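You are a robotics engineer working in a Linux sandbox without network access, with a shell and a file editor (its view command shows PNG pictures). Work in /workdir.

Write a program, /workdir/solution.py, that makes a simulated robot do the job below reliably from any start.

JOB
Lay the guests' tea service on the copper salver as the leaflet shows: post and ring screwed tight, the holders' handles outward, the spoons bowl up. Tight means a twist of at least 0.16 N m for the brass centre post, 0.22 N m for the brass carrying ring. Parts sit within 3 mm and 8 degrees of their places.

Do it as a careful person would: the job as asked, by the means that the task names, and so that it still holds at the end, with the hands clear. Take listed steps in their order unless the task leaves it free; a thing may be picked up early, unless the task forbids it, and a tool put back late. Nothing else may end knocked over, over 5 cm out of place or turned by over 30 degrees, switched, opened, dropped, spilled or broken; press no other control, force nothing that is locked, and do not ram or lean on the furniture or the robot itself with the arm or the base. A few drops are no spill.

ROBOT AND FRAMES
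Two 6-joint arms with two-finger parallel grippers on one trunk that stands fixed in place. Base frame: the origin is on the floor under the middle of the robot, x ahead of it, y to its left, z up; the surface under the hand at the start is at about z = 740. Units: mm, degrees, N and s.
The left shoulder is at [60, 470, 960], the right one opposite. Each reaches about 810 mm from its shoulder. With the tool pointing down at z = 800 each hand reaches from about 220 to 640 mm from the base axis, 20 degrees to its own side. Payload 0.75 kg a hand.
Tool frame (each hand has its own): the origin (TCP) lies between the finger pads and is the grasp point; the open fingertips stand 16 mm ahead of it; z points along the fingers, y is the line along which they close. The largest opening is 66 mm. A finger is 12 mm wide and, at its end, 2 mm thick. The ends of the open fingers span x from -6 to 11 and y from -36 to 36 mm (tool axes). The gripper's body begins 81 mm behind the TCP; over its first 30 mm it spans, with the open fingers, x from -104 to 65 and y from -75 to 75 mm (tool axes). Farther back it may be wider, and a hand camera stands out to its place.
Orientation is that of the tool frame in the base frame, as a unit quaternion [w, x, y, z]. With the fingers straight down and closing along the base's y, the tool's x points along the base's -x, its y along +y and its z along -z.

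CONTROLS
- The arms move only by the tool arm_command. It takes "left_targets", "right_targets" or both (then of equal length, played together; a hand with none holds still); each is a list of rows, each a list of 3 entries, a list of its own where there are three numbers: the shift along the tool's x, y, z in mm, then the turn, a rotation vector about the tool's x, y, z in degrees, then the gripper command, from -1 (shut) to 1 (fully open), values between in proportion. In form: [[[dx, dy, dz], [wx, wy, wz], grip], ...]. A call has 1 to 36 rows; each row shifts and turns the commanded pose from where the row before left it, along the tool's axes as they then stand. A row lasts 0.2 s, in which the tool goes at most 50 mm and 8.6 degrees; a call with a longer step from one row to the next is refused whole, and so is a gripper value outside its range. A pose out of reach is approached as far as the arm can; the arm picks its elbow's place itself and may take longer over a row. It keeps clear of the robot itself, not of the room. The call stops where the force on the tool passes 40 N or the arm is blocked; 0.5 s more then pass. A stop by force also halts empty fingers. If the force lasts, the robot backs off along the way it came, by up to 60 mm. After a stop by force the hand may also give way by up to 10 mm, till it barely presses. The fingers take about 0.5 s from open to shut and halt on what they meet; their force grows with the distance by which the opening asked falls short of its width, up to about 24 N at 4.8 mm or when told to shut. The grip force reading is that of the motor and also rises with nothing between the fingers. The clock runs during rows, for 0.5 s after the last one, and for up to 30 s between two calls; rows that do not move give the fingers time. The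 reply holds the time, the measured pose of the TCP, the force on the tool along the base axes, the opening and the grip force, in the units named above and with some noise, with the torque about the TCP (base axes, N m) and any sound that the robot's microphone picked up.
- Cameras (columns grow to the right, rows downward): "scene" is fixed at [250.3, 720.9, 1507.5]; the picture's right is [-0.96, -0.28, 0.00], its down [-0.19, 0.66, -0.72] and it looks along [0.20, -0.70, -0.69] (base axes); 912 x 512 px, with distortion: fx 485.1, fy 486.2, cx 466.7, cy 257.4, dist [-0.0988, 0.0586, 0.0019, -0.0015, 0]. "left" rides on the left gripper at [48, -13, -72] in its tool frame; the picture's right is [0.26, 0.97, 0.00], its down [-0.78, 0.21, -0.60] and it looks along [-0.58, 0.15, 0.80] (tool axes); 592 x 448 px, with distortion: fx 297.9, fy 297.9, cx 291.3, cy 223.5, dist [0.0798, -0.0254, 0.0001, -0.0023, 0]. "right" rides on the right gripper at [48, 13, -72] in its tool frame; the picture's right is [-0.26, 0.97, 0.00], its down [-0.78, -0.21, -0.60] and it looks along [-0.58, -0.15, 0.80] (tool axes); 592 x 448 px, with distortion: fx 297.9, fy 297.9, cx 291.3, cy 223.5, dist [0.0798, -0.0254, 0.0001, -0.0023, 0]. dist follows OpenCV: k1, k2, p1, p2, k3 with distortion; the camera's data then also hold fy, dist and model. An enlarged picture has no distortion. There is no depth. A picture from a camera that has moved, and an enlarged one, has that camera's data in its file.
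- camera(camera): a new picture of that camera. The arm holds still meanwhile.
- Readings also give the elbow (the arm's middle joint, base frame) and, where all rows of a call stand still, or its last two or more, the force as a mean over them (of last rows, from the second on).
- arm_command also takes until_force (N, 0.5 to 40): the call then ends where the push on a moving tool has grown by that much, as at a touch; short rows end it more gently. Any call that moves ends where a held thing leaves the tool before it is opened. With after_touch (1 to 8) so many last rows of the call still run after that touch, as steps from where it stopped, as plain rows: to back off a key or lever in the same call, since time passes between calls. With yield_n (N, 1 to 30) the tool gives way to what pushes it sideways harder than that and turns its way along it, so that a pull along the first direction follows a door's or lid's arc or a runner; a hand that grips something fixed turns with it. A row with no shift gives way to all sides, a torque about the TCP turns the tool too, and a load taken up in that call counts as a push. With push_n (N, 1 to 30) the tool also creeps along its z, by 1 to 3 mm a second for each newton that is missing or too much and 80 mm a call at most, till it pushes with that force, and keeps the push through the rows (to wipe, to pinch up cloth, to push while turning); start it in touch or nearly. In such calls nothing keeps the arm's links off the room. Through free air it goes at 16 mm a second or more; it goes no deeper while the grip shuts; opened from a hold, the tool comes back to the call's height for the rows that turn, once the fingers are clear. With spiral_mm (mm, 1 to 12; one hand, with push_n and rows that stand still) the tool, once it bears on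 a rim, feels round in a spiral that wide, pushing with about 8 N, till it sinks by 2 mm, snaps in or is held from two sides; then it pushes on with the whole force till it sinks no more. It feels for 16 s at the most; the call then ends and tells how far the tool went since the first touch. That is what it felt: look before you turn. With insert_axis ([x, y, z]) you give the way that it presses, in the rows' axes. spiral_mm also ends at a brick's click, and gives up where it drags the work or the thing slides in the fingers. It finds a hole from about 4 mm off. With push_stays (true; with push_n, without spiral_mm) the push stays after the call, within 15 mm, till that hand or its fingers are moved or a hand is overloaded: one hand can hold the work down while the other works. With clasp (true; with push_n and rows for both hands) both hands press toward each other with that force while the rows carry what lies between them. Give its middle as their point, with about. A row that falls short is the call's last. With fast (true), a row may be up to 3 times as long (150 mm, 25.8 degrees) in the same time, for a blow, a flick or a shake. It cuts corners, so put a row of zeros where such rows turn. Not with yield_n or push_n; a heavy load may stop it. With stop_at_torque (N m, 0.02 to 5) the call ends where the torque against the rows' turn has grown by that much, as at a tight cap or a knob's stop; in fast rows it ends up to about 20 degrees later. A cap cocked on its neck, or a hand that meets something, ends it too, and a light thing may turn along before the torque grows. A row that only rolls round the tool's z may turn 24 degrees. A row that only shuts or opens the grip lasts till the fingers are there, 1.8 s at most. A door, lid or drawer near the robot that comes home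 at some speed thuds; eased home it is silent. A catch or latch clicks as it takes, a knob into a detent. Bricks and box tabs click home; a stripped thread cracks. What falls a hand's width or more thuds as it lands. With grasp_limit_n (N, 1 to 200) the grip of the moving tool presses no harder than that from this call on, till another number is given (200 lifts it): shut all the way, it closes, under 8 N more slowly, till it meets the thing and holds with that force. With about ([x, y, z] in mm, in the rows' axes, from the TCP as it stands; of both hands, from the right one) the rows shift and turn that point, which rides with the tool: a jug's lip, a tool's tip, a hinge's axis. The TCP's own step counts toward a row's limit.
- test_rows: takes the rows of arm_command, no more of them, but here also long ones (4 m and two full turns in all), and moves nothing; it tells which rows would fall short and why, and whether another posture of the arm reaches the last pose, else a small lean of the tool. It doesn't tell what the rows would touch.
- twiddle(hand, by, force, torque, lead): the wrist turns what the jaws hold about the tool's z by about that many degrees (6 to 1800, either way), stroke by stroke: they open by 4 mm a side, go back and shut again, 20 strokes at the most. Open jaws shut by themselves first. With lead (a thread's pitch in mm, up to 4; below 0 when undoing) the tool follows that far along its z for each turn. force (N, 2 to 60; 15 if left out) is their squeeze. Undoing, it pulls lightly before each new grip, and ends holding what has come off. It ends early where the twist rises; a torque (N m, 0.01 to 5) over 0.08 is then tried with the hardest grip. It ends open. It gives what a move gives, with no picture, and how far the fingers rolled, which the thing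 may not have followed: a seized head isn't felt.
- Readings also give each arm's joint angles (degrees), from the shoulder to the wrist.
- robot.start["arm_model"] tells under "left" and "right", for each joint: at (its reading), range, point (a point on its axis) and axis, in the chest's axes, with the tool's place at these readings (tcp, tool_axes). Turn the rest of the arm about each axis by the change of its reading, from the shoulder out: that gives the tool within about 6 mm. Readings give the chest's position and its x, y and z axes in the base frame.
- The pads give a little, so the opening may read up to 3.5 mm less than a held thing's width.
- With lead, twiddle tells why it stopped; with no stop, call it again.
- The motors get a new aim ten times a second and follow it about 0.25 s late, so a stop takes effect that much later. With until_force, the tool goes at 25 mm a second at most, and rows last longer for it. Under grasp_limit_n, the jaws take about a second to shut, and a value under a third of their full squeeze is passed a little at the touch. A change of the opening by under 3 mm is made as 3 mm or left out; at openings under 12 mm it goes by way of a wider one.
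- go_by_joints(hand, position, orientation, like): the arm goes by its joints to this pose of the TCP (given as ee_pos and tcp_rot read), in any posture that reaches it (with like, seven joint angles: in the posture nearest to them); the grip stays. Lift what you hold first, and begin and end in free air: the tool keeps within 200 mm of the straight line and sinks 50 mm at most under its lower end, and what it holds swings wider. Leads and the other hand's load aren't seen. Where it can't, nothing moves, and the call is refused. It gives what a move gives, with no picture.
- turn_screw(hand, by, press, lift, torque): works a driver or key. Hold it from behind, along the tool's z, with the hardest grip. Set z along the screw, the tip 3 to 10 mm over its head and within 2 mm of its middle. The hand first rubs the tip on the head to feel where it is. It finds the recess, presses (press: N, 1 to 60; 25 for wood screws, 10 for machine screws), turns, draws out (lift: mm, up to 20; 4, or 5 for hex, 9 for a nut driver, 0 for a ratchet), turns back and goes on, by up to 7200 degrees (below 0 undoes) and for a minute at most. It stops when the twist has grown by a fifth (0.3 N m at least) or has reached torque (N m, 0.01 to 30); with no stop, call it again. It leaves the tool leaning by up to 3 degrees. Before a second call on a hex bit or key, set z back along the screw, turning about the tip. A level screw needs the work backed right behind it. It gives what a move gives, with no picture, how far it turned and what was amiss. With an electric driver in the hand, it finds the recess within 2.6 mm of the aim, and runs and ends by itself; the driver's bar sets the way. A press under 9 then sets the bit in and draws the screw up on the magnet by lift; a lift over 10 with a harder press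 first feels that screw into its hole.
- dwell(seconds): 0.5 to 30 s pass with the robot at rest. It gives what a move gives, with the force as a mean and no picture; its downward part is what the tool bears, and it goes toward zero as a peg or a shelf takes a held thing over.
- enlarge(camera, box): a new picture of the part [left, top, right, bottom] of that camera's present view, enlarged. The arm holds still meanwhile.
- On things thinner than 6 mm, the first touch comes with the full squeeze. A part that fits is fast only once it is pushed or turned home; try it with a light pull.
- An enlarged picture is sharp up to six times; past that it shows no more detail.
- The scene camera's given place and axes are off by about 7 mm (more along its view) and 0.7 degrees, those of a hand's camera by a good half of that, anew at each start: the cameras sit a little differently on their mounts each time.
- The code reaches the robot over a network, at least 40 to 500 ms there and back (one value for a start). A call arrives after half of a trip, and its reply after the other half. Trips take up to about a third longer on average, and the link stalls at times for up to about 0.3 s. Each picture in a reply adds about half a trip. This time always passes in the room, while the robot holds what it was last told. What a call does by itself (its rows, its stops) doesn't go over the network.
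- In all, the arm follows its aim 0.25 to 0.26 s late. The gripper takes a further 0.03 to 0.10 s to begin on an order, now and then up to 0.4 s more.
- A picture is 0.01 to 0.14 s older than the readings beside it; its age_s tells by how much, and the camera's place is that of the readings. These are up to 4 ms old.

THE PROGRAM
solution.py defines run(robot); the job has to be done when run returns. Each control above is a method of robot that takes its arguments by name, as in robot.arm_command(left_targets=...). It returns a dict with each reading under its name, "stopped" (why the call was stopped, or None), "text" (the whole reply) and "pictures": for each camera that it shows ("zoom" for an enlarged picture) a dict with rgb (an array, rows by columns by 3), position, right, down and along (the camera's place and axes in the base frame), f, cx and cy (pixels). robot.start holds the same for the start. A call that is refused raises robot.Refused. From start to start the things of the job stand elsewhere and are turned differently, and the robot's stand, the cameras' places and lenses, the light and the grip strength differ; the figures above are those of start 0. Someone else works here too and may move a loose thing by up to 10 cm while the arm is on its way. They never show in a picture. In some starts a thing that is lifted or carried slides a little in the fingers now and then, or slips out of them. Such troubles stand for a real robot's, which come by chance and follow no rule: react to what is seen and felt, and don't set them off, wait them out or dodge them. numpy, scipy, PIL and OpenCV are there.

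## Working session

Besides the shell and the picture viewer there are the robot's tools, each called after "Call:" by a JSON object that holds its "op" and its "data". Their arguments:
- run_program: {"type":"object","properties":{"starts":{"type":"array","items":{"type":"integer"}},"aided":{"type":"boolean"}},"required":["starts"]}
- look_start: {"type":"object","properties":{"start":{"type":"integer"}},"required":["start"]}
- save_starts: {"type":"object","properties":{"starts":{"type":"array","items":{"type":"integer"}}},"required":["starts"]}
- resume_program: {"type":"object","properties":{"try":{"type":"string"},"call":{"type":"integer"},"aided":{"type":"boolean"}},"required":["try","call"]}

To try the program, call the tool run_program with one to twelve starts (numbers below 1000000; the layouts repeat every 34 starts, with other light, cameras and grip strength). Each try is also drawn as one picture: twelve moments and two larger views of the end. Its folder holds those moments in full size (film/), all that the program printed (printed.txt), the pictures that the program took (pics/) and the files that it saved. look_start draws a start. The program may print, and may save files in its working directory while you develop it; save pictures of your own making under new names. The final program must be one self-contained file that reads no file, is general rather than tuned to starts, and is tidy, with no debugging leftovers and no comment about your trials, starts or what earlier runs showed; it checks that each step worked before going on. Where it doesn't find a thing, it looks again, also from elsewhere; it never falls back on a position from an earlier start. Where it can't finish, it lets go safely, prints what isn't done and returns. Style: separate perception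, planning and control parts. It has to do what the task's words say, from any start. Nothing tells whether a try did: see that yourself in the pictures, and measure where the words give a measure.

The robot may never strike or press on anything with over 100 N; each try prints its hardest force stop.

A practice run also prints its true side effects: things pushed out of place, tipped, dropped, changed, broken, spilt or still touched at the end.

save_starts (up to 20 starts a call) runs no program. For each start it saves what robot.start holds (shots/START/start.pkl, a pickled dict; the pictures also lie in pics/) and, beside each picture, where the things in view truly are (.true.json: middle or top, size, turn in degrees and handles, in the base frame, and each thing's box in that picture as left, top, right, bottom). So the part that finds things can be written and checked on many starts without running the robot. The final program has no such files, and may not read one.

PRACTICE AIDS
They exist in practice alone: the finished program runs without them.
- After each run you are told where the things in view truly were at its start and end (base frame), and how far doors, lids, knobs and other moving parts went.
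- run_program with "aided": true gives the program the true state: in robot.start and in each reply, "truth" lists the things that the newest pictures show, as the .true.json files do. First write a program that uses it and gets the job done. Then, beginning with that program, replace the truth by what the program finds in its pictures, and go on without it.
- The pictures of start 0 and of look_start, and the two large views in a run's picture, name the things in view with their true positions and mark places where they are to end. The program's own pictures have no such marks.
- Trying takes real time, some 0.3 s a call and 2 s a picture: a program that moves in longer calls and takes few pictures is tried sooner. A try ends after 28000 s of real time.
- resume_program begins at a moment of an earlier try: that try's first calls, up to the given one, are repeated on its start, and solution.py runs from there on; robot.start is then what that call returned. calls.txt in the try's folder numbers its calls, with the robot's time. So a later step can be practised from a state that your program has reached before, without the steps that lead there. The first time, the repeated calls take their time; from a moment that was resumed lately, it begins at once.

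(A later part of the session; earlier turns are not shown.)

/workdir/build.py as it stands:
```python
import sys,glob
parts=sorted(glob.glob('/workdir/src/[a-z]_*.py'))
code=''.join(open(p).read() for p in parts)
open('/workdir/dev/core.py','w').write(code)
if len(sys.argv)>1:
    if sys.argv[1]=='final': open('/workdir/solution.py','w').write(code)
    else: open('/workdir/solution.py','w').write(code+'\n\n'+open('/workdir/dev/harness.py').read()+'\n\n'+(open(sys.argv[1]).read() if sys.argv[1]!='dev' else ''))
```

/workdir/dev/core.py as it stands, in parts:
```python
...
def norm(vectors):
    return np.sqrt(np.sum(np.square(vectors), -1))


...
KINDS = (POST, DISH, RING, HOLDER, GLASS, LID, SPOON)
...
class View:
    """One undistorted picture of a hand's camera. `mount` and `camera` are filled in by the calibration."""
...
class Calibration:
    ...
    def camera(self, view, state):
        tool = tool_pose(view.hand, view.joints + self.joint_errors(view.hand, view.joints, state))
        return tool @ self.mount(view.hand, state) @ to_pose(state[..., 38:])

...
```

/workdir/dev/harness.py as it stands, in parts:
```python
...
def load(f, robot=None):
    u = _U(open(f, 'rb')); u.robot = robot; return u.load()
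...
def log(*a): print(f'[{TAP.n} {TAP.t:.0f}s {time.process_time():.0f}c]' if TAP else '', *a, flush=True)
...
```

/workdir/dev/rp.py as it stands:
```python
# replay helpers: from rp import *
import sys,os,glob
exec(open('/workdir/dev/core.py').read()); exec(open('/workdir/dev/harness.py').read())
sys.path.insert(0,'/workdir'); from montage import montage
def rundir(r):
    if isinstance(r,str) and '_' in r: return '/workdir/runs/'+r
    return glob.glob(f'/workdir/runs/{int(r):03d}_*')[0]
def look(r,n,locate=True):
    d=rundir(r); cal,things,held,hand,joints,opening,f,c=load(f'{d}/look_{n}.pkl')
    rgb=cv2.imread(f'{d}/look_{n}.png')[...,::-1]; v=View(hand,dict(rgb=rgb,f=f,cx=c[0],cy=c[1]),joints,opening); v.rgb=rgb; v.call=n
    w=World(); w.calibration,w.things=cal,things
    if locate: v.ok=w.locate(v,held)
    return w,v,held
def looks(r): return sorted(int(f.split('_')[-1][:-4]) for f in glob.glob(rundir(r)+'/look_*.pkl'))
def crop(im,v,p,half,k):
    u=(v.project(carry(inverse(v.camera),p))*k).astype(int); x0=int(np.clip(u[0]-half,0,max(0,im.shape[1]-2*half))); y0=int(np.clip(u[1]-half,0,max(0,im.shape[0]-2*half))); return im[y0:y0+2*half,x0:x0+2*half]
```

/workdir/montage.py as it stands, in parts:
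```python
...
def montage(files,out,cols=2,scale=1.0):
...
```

Call:
{"op": "run_program", "data": {"starts": [0,2]}}

```text
start 0: the program ran to its end; ended at 660 s after 335 calls; force stops 0; side effects: none; picture: runs/014_start0/film.png
truly, at the start (base frame, mm): copper service salver middle [485.0, 70.0, 774.0], turned -90.0 degrees; copper sugar dish middle [383.0, -135.0, 769.0], turned -90.0 degrees; copper glass holder middle [366.0, 277.0, 774.0], turned 90.0 degrees; blue-rimmed tea glass middle [352.0, 373.0, 795.0], turned -81.0 degrees; copper glass lid middle [366.0, -248.0, 770.0], turned -90.0 degrees; guest spoon middle [627.0, -65.0, 804.0], turned -90.0 degrees; copper glass holder middle [452.0, 277.0, 774.0], turned 90.0 degrees; blue-rimmed tea glass middle [452.0, 385.0, 795.0], turned -90.0 degrees; copper glass lid middle [607.0, -323.0, 758.0], turned 92.0 degrees; guest spoon middle [627.0, -107.0, 804.0], turned -90.0 degrees; copper glass holder middle [538.0, 277.0, 774.0], turned 90.0 degrees; blue-rimmed tea glass middle [538.0, 385.0, 795.0], turned -90.0 degrees; copper glass lid middle [534.0, -326.0, 758.0], turned 93.0 degrees; guest spoon middle [627.0, -149.0, 804.0], turned -90.0 degrees; copper glass holder middle [624.0, 277.0, 774.0], turned 90.0 degrees; blue-rimmed tea glass middle [624.0, 385.0, 795.0], turned -90.0 degrees
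truly, at the end (base frame, mm): copper service salver middle [485.0, 70.0, 774.0], turned -90.0 degrees; copper sugar dish middle [383.0, -135.0, 769.0], turned -90.0 degrees; copper glass holder middle [366.0, 277.0, 774.0], turned 90.0 degrees; blue-rimmed tea glass middle [352.0, 373.0, 795.0], turned -81.0 degrees; copper glass lid middle [366.0, -248.0, 770.0], turned -90.0 degrees; guest spoon middle [627.0, -65.0, 804.0], turned -90.0 degrees; copper glass holder middle [452.0, 277.0, 774.0], turned 90.0 degrees; blue-rimmed tea glass middle [452.0, 385.0, 795.0], turned -90.0 degrees; copper glass lid middle [607.0, -323.0, 758.0], turned 92.0 degrees; guest spoon middle [627.0, -107.0, 804.0], turned -90.0 degrees; copper glass holder middle [538.0, 277.0, 774.0], turned 90.0 degrees; blue-rimmed tea glass middle [538.0, 385.0, 795.0], turned -90.0 degrees; copper glass lid middle [534.0, -326.0, 758.0], turned 93.0 degrees; guest spoon middle [627.0, -149.0, 804.0], turned -90.0 degrees; copper glass holder middle [624.0, 277.0, 774.0], turned 90.0 degrees; blue-rimmed tea glass middle [624.0, 385.0, 795.0], turned -90.0 degrees

start 2: the program ran to its end; ended at 613 s after 330 calls; force stops 1, the hardest at 70 N; side effects: none; picture: runs/014_start2/film.png
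truly, at the start (base frame, mm): copper service salver middle [385.0, 120.0, 774.0], turned -90.0 degrees; copper sugar dish middle [253.0, -77.0, 769.0], turned -4.0 degrees; copper glass holder middle [266.0, 327.0, 774.0], turned 90.0 degrees; blue-rimmed tea glass middle [226.0, 560.0, 765.0], turned -168.0 degrees; copper glass lid middle [246.0, -224.0, 770.0], turned -69.0 degrees; guest spoon middle [527.0, -15.0, 804.0], turned -90.0 degrees; copper glass holder middle [352.0, 327.0, 774.0], turned 90.0 degrees; blue-rimmed tea glass middle [352.0, 435.0, 795.0], turned -90.0 degrees; copper glass lid middle [356.0, -266.0, 761.0], turned 2.0 degrees; guest spoon middle [527.0, -57.0, 804.0], turned -90.0 degrees; copper glass holder middle [438.0, 327.0, 774.0], turned 90.0 degrees; blue-rimmed tea glass middle [438.0, 435.0, 795.0], turned -90.0 degrees; copper glass lid middle [347.0, -193.0, 770.0], turned -88.0 degrees; guest spoon middle [527.0, -99.0, 804.0], turned -90.0 degrees; copper glass holder middle [524.0, 327.0, 774.0], turned 90.0 degrees; blue-rimmed tea glass middle [524.0, 435.0, 795.0], turned -90.0 degrees
truly, at the end (base frame, mm): copper service salver middle [385.0, 120.0, 774.0], turned -90.0 degrees; copper sugar dish middle [253.0, -77.0, 769.0], turned -4.0 degrees; copper glass holder middle [266.0, 327.0, 774.0], turned 90.0 degrees; blue-rimmed tea glass middle [226.0, 561.0, 765.0], turned -167.0 degrees; copper glass lid middle [246.0, -224.0, 770.0], turned -69.0 degrees; guest spoon middle [527.0, -15.0, 804.0], turned -90.0 degrees; copper glass holder middle [352.0, 327.0, 774.0], turned 90.0 degrees; blue-rimmed tea glass middle [352.0, 435.0, 795.0], turned -90.0 degrees; copper glass lid middle [356.0, -266.0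, 761.0], turned 2.0 degrees; guest spoon middle [527.0, -57.0, 804.0], turned -90.0 degrees; copper glass holder middle [438.0, 327.0, 774.0], turned 90.0 degrees; blue-rimmed tea glass middle [438.0, 435.0, 795.0], turned -90.0 degrees; copper glass lid middle [347.0, -193.0, 770.0], turned -88.0 degrees; guest spoon middle [527.0, -99.0, 804.0], turned -90.0 degrees; copper glass holder middle [524.0, 327.0, 774.0], turned 90.0 degrees; blue-rimmed tea glass middle [524.0, 435.0, 795.0], turned -90.0 degrees
```

```bash
cd /workdir; grep -n -B4 -A4 '!' runs/014_start2/out.txt | cut -c1-330 | head -60; ls -la runs/014_start*/recs.pkl; tail -3 runs/014_start0/out.txt | cut -c1-200
```

```text
102-[182 352s 33c]  locate right True mat [384.08 118.23   0.15  -0.1   -0.52  -0.04] trim [ 0.22 -0.32 -0.54  0.04 -0.1   0.07] tool [528. -71. 899.]
103-[187 360s 33c]  locate right True mat [384.08 118.25   0.15  -0.08  -0.51  -0.04] trim [-0.74 -0.21 -0.45  0.03 -0.2   0.04] tool [465. -87. 872.]
104-[192 369s 33c]  locate right True mat [384.1  118.2    0.16  -0.09  -0.5   -0.04] trim [ 0.11 -0.38 -0.05 -0.1   0.12  0.1 ] tool [ 554. -126.  868.]
105-[198 383s 34c]  locate left True mat [384.17 118.3    0.14  -0.1   -0.51  -0.04] trim [ 0.19  0.95 -0.17 -0.09  0.18 -0.02] tool [325. 238. 822.]
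106:[202 393s 34c]   ! arm_command stopped in row 6 (left hand): the force on the tool passed its limit at 70 N (the readings are from after the stop); the commanded pose is now the measured one ['stops so far: 1, the hardest at 70 N', 'stopped in row 6 (left hand): the force on the tool passed its limit at 70 N (the readings ar
107-[202 393s 34c] the left arm was stopped: stopped in row 6 (left hand): the force on the tool passed its limit at 70 N (the readings are from after the stop); the commanded pose is now the measured one
108-[207 402s 34c]  locate left True mat [384.23 118.28   0.14  -0.1   -0.51  -0.04] trim [ 0.21  0.   -0.24 -0.01 -0.01 -0.01] tool [230. 290. 860.]
109-[212 410s 34c]  locate left True mat [384.24 118.3    0.13  -0.11  -0.51  -0.04] trim [-0.48  0.5  -0.33 -0.11 -0.05  0.07] tool [283. 336. 842.]
110-[217 418s 35c]  locate left True mat [384.26 118.28   0.13  -0.11  -0.51  -0.04] trim [-0.3  -0.37  0.06  0.02  0.01  0.04] tool [287. 286. 832.]
-rw-r--r-- 1 agent agent 91195869 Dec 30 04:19 runs/014_start0/recs.pkl
-rw-r--r-- 1 agent agent 89595991 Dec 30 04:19 runs/014_start2/recs.pkl
[334 660s 41c]  locate left True mat [485.64  68.57  -0.33  -0.65  -0.3    0.03] trim [-0.59  0.1   0.18 -0.23  0.1  -0.01] tool [460. 131. 837.]
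[335 660s 41c] checkpoint 335
[335 660s 41c] end
```

```bash
cd /workdir; sed -n '199,204p' runs/014_start2/calls.txt | cut -c1-400; grep -n '!' runs/014_start2/out.txt | cut -c300-900; head -30 runs/014_start2/out.txt | cut -c1-150 | grep -v refine | head -5; grep -E '^\[[0-9]+ [0-9]+s [0-9]+c\] (post|dish|ring|holder|glass|lid|spoon)' runs/014_start2/out.txt | cut -c1-100
```

```text
199 383.2 s enlarge
200 384.9 s arm_command
201 391.5 s arm_command
202 393.1 s arm_command
203 394.0 s go_by_joints
204 395.5 s arm_command
 limit at 70 N (the readings are from after the stop); the commanded pose is now the measured one']
[5 7s 1c]  locate left True mat [383.21 114.95   0.87  -0.29   0.09  -0.11] trim [-0.   -0.01  0.02  0.01  0.    0.  ] tool [ 253.  163. 1013.]
[7 10s 2c]  locate left True mat [382.16 115.78  -0.42  -0.28  -0.16  -0.11] trim [ 0.08 -0.17  0.14  0.06 -0.01  0.03] tool [ 258.  283. 1014.]
[9 13s 2c]  locate left True mat [380.13 115.82  -0.78  -0.15  -0.88  -0.1 ] trim [-0.27  0.11 -0.18  0.06 -0.03  0.08] tool [399. 293. 929.]
[11 19s 3c]  locate left False mat [380.13 115.82  -0.78  -0.15  -0.88  -0.1 ] trim [ 0. -0.  0. -0. -0.  0.] tool [392. 467. 953.]
[13 22s 3c]  locate left True mat [379.69 115.43  -0.71  -0.07  -0.79  -0.09] trim [ 0.18  0.09 -0.08  0.   -0.03 -0.06] tool [431. 146. 971.]
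[38 74s 25c] spoon [529.7 -15.5 750.6] t4.9 y88
[38 74s 25c] spoon [528.6 -59.2 752.6] t4.4 y98
[38 74s 25c] spoon [ 527.9 -100.9  751.9] t3.5 y101
[38 74s 25c] spoon [ 529.8 -141.6  750.8] t5.2 y97
[38 74s 25c] holder [264.9 313.8 752.7] t1.5 y90
[38 74s 25c] holder [350.1 313.  752.7] t0.2 y90
[38 74s 25c] holder [435.8 313.2 752.2] t0.3 y91
[38 74s 25c] holder [522.  312.6 751. ] t0.8 y90
[38 74s 25c] dish [251.9 -76.9 749.8] t0.5 y-0
[38 74s 25c] lid [ 522.9 -198.7  750.7] t0.9 y-0
[38 74s 25c] lid [ 355.8 -264.8  742.6] t7.9 y0
[38 74s 25c] lid [ 245.3 -224.8  751.8] t0.4 y0
[38 74s 25c] lid [ 347.1 -194.3  752.1] t0.9 y-0
[38 74s 25c] glass [521.8 432.9 752.1] t0.2 y1
[38 74s 25c] glass [436.  433.  752.4] t0.1 y0
[38 74s 25c] glass [349.4 432.4 752. ] t0.7 y3
[38 74s 25c] post [455.9 -80.5 751.1] t0.2 y4
[38 74s 25c] ring [379.5 -80.7 751.7] t0.7 y93
```

View /workdir/runs/014_start2/film.png

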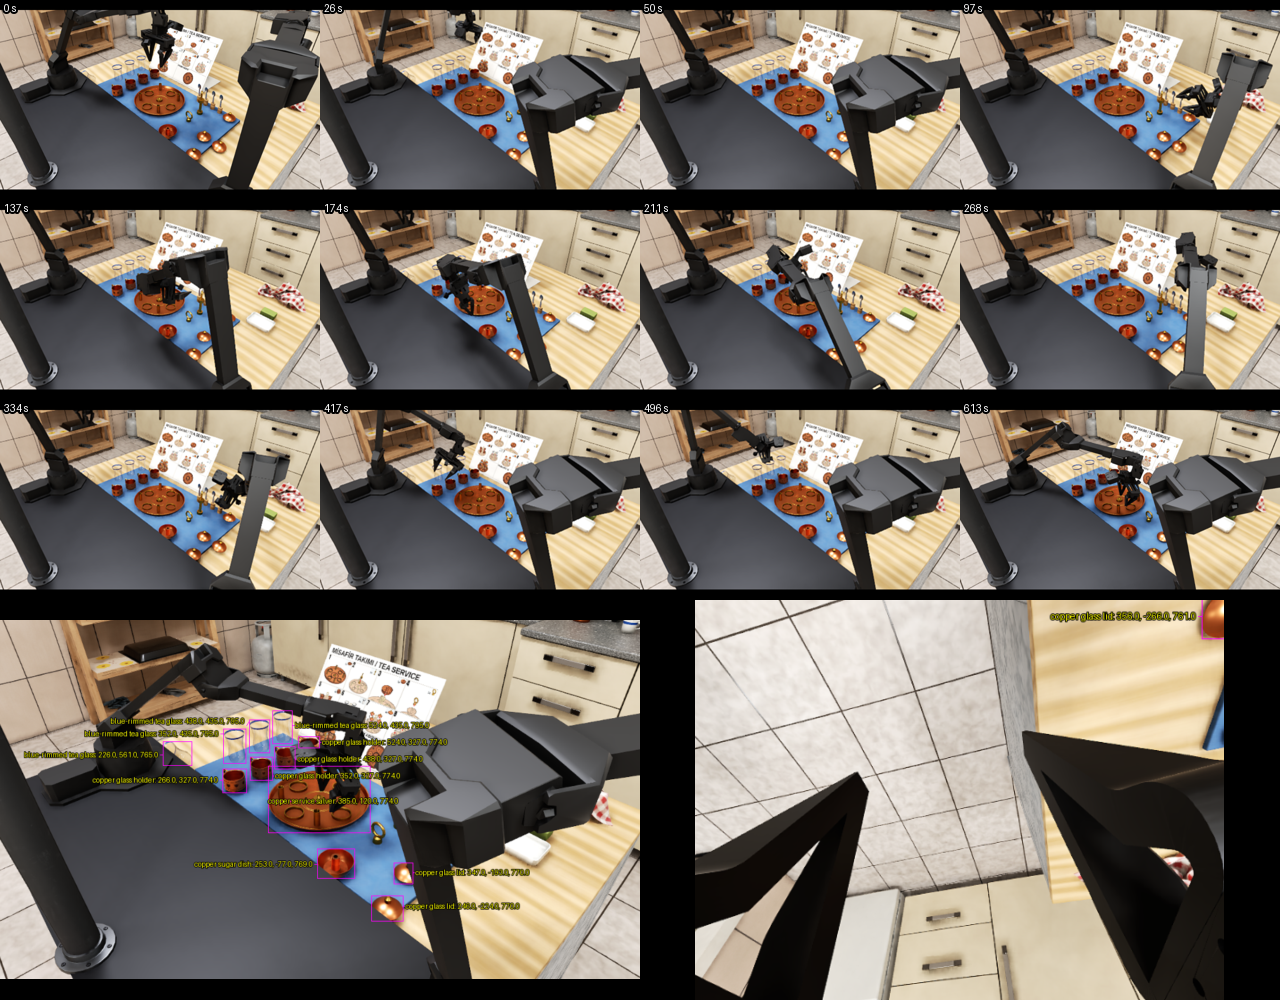

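```bash
cd /workdir; cat > dev/x3.py <<'EOF'
def main(robot):
    log({k:v for k,v in robot.start.items() if k.startswith('left')}, robot.start['text'])
    r=robot.camera(camera='scene'); p=r['pictures']['scene']
    c=np.array(robot.start['left_ee_pos'])-p['position']; u=np.array([c@p['right'],c@p['down']])/(c@p['along'])*p['f']+[p['cx'],p['cy']]
    z=robot.enlarge(camera='scene',box=[int(u[0]-110),int(u[1]-80),int(u[0]+110),int(u[1]+50)])['pictures']['zoom']
    cv2.imwrite('hit.png',z['rgb'][...,::-1])
    z=robot.enlarge(camera='left',box=[0,0,592,448])['pictures']['zoom']
    cv2.imwrite('hit2.png',z['rgb'][...,::-1])
EOF
python3 build.py dev/x3.py
```

```text
(no output)
```

Call:
{"op": "resume_program", "data": {"try": "014_start2", "call": 202}}

```text
start 2: the program ran to its end; ended at 393 s after 3 calls; force stops 1, the hardest at 70 N; side effects: service glass is still touched; picture: runs/015_start2/film.png
truly, at the start (base frame, mm): copper service salver middle [385.0, 120.0, 774.0], turned -90.0 degrees; copper sugar dish middle [253.0, -77.0, 769.0], turned -4.0 degrees; copper glass holder middle [266.0, 327.0, 774.0], turned 90.0 degrees; blue-rimmed tea glass middle [226.0, 560.0, 765.0], turned -168.0 degrees; copper glass lid middle [246.0, -224.0, 770.0], turned -69.0 degrees; guest spoon middle [527.0, -15.0, 804.0], turned -90.0 degrees; copper glass holder middle [352.0, 327.0, 774.0], turned 90.0 degrees; blue-rimmed tea glass middle [352.0, 435.0, 795.0], turned -90.0 degrees; copper glass lid middle [356.0, -266.0, 761.0], turned 2.0 degrees; guest spoon middle [527.0, -57.0, 804.0], turned -90.0 degrees; copper glass holder middle [438.0, 327.0, 774.0], turned 90.0 degrees; blue-rimmed tea glass middle [438.0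, 435.0, 795.0], turned -90.0 degrees; copper glass lid middle [347.0, -193.0, 770.0], turned -88.0 degrees; guest spoon middle [527.0, -99.0, 804.0], turned -90.0 degrees; copper glass holder middle [524.0, 327.0, 774.0], turned 90.0 degrees; blue-rimmed tea glass middle [524.0, 435.0, 795.0], turned -90.0 degrees
truly, at the end (base frame, mm): copper service salver middle [385.0, 120.0, 774.0], turned -90.0 degrees; copper sugar dish middle [253.0, -77.0, 769.0], turned -4.0 degrees; copper glass holder middle [266.0, 327.0, 774.0], turned 90.0 degrees; blue-rimmed tea glass middle [227.0, 559.0, 766.0], turned -167.0 degrees; copper glass lid middle [246.0, -224.0, 770.0], turned -69.0 degrees; guest spoon middle [527.0, -15.0, 804.0], turned -90.0 degrees; copper glass holder middle [352.0, 327.0, 774.0], turned 90.0 degrees; blue-rimmed tea glass middle [352.0, 435.0, 795.0], turned -90.0 degrees; copper glass lid middle [356.0, -266.0, 761.0], turned 2.0 degrees; guest spoon middle [527.0, -57.0, 804.0], turned -90.0 degrees; copper glass holder middle [438.0, 327.0, 774.0], turned 90.0 degrees; blue-rimmed tea glass middle [438.0, 435.0, 795.0], turned -90.0 degrees; copper glass lid middle [347.0, -193.0, 770.0], turned -88.0 degrees; guest spoon middle [527.0, -99.0, 804.0], turned -90.0 degrees; copper glass holder middle [524.0, 327.0, 774.0], turned 90.0 degrees; blue-rimmed tea glass middle [524.0, 435.0, 795.0], turned -90.0 degrees
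```

```bash
cd /workdir
cat > dev/mf.py <<'EOF'
from rp import *
def recs(name):
    out=[]
    for s in (0,2):
        for r in pickle.load(open(f'/workdir/runs/014_start{s}/recs.pkl','rb')):
            if r['name']!=name: continue
            A=lambda p: np.column_stack([p['right'],p['down'],p['along']])
            rel=np.eye(4); rel[:3,:3]=A(r['full']).T@A(r['zoom'])
            v=View(r['hand'],r['zoom'],r['joints'],66.); v.camera=r['camera']@rel; v.mount=r['mount']@rel; v.rgb=r['zoom']['rgb']; v.pose=r['pose']; v.s=s; v.mid=r['mid']; v.sal=r['sal']; v.mat=r['mat']
            out.append(v)
    return out
if __name__=='__main__':
    K={k.name:k for k in KINDS}
    for name in sys.argv[1:]:
        vs=recs(name); print(name,len(vs),[(v.size.tolist(),round(v.focal)) for v in vs[:2]])
        slant=[-(v.camera[2,3]-v.mid[2])/norm(v.camera[:3,3]-v.mid) for v in vs]
        o=np.argsort(slant)[::-1]; o=o[np.linspace(0,len(o)-1,6).astype(int)]
        montage([cv2.resize(np.ascontiguousarray(vs[i].rgb[...,::-1]),(592,448),interpolation=cv2.INTER_AREA) for i in o],f'/workdir/v/{name}.png',3)
EOF
cd dev; python3 mf.py post dish ring holder glass lid spoon salver
```

```text
post 10 [([592, 450], 563), ([592, 450], 590)]
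dish 10 [([592, 450], 726), ([592, 450], 756)]
ring 10 [([592, 450], 926), ([592, 450], 1293)]
holder 19 [([592, 450], 821), ([592, 450], 1102)]
glass 10 [([592, 450], 566), ([592, 450], 570)]
lid 10 [([592, 450], 832), ([592, 450], 848)]
spoon 20 [([592, 450], 590), ([592, 450], 772)]
salver 24 [([592, 450], 876), ([592, 450], 916)]
```

View /workdir/v/post.png

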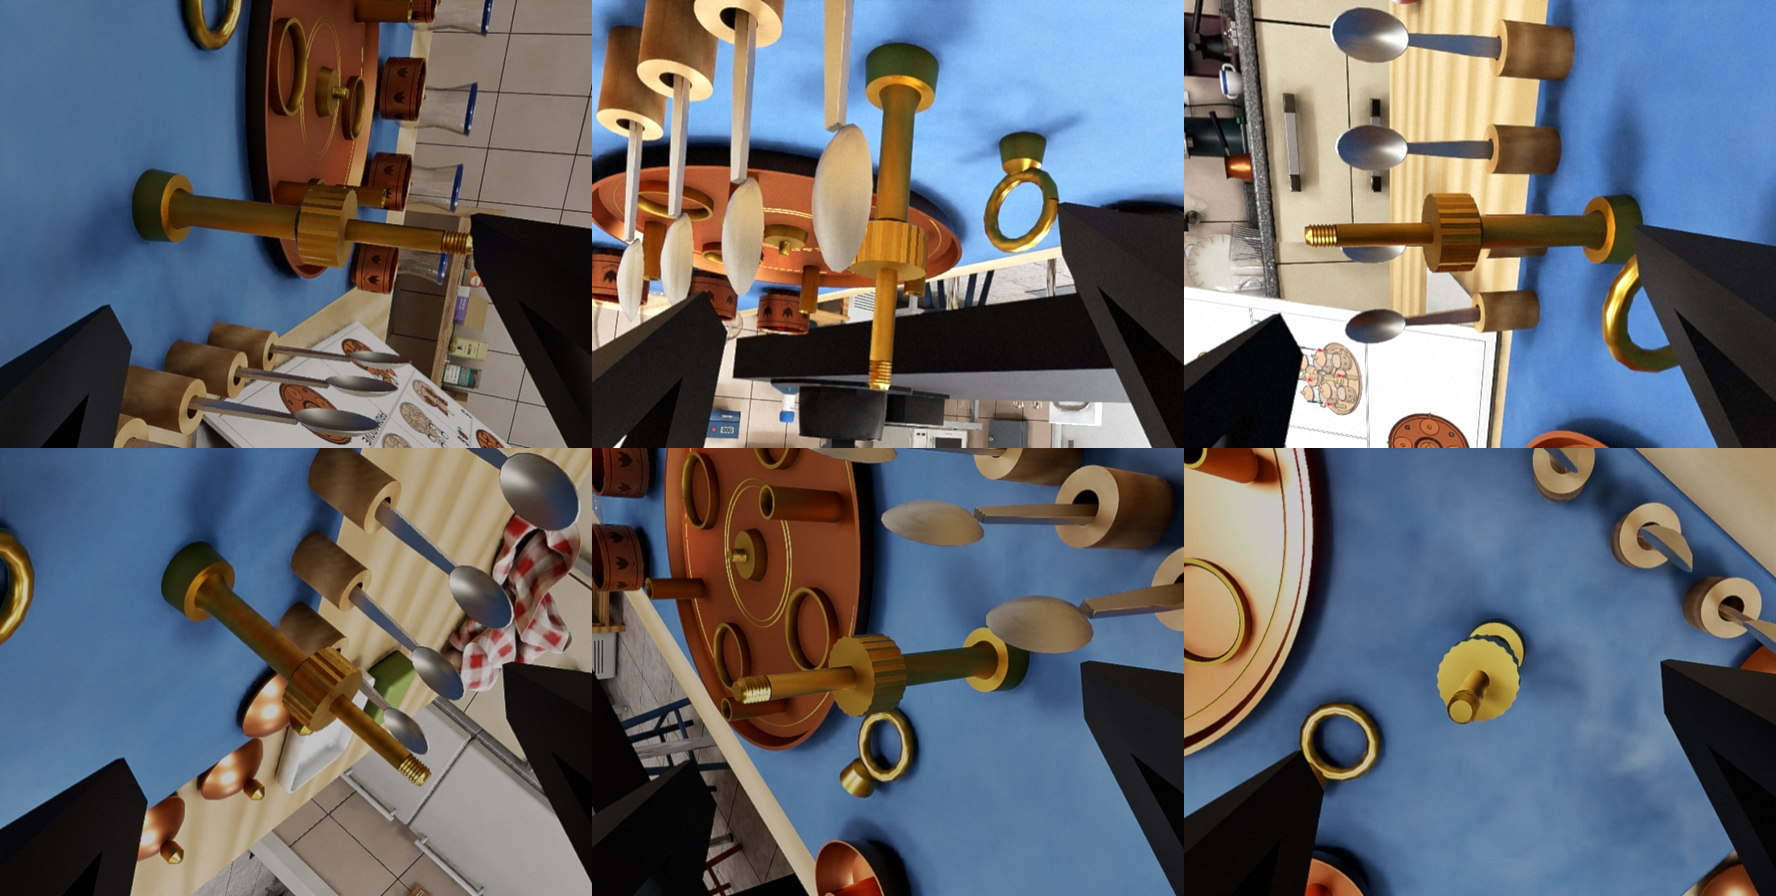

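View /workdir/v/holder.png

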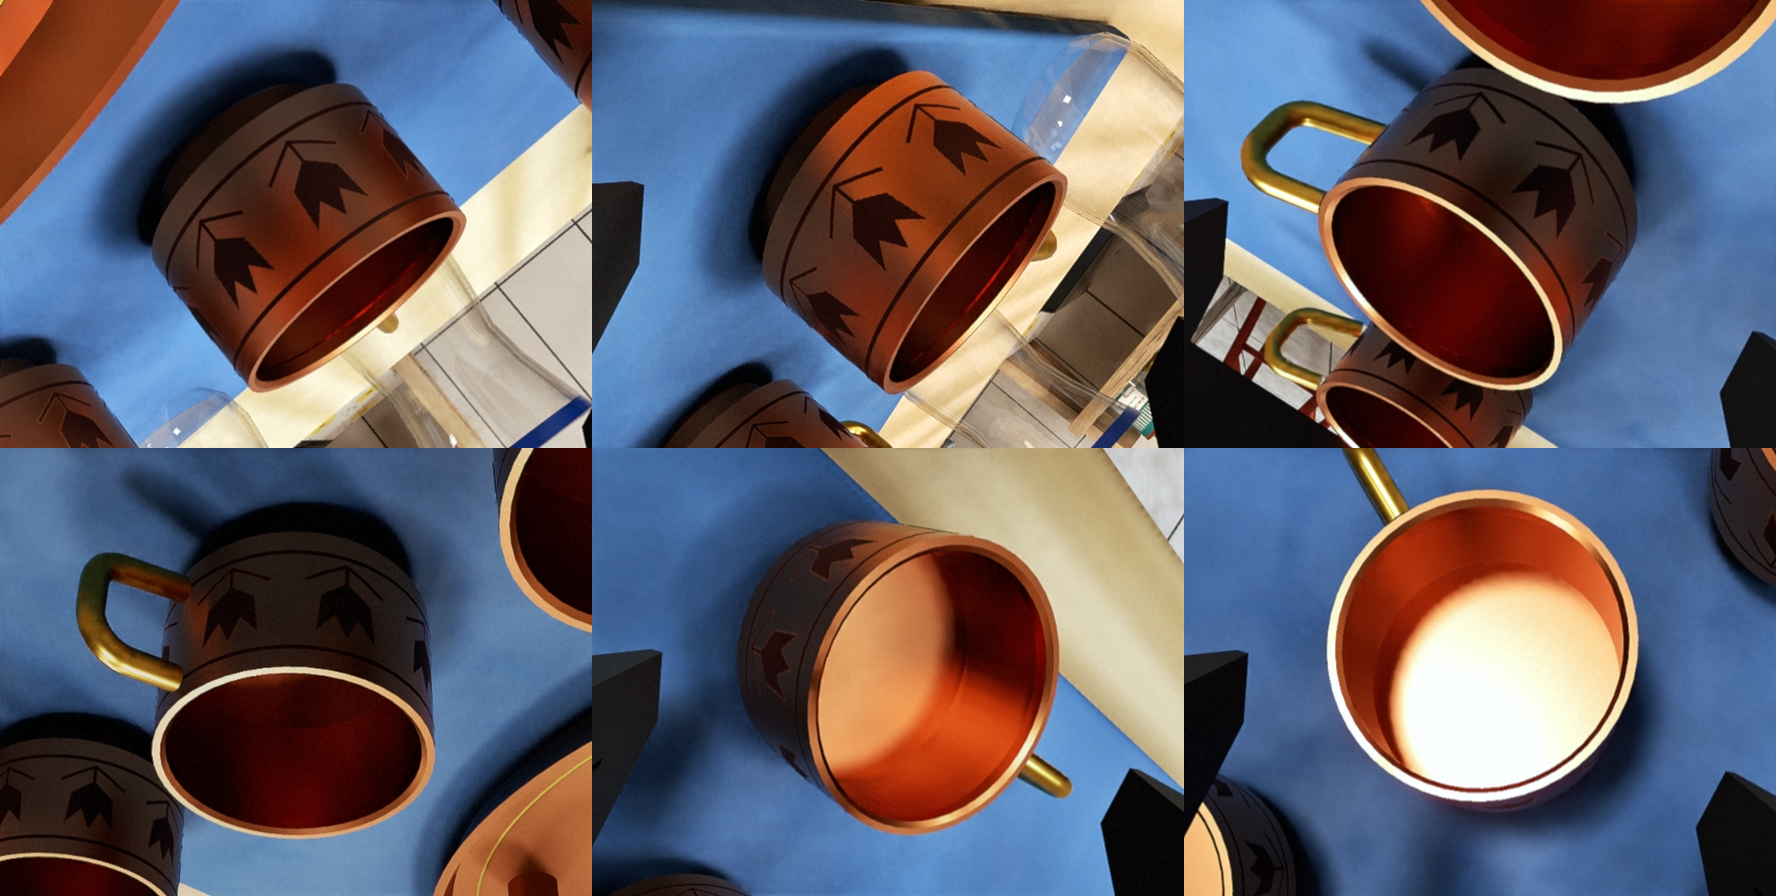

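View /workdir/v/spoon.png

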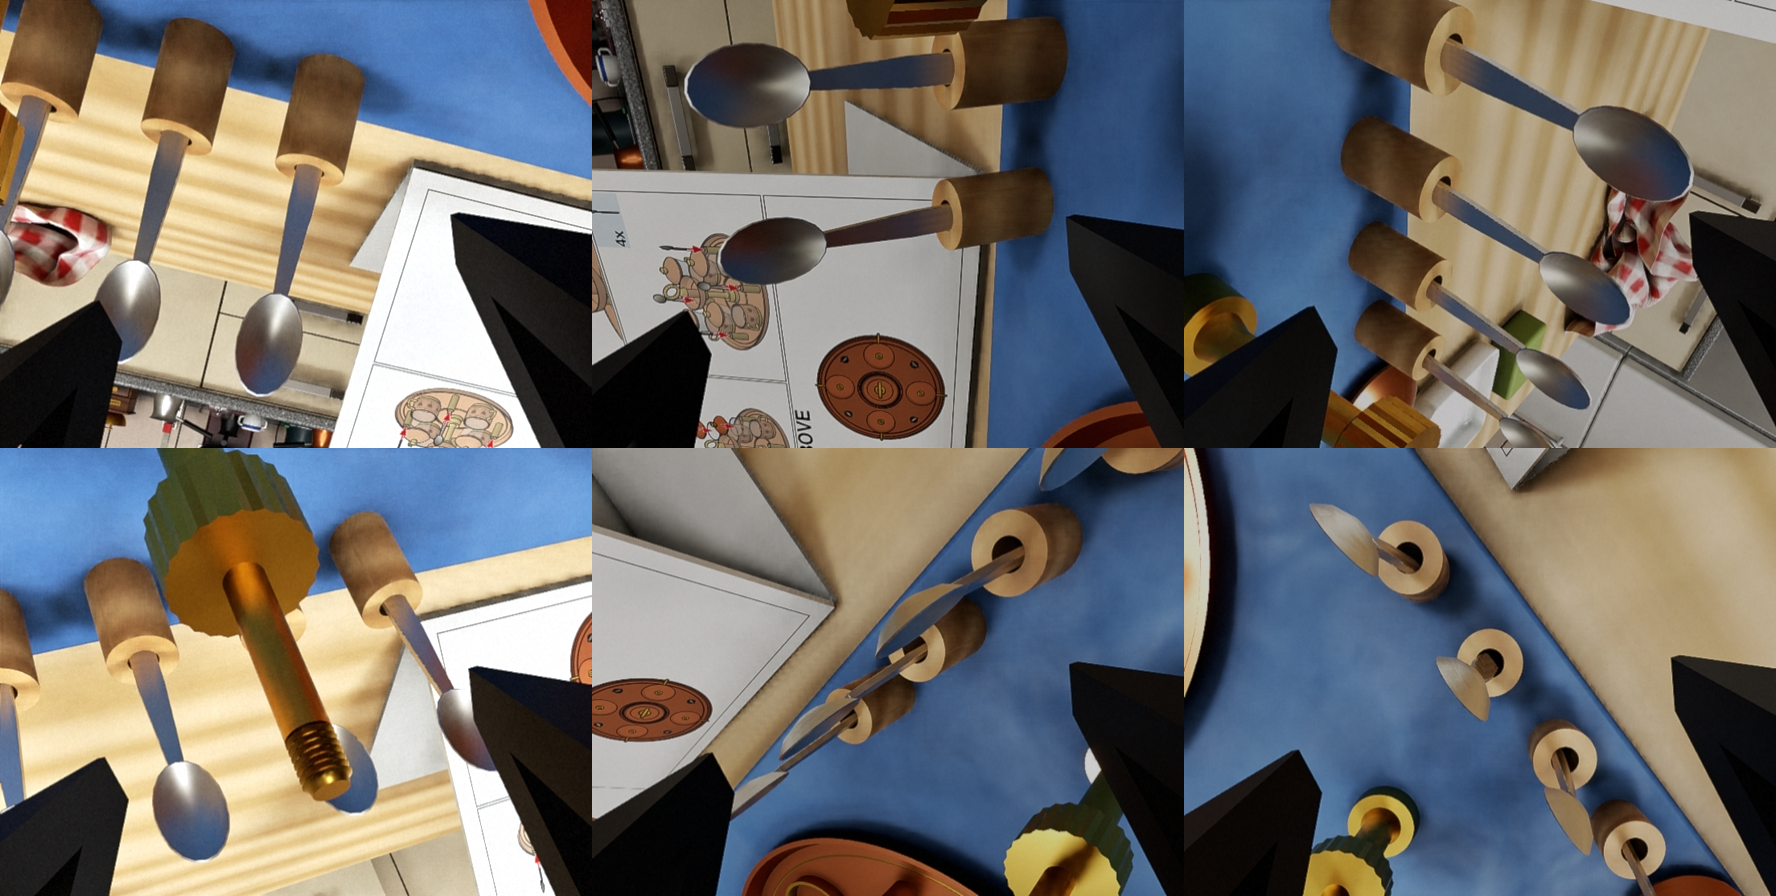

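```bash
cd /workdir/v; python3 -c "
import cv2,numpy as np
a=[cv2.imread(n+'.png') for n in ('dish','ring','lid','glass','salver')]
def t(im,i): return im[448*(i//3):448*(i//3+1),592*(i%3):592*(i%3+1)]
rows=[np.hstack([t(a[0],0),t(a[0],2),t(a[0],4),t(a[1],1)]),np.hstack([t(a[1],0),t(a[2],0),t(a[2],2),t(a[3],0)]),np.hstack([t(a[3],3),t(a[4],0),t(a[4],2),t(a[4],5)])]
cv2.imwrite('m.png',cv2.resize(np.vstack(rows),None,fx=.8,fy=.8,interpolation=cv2.INTER_AREA))"
```

```text
(no output)
```

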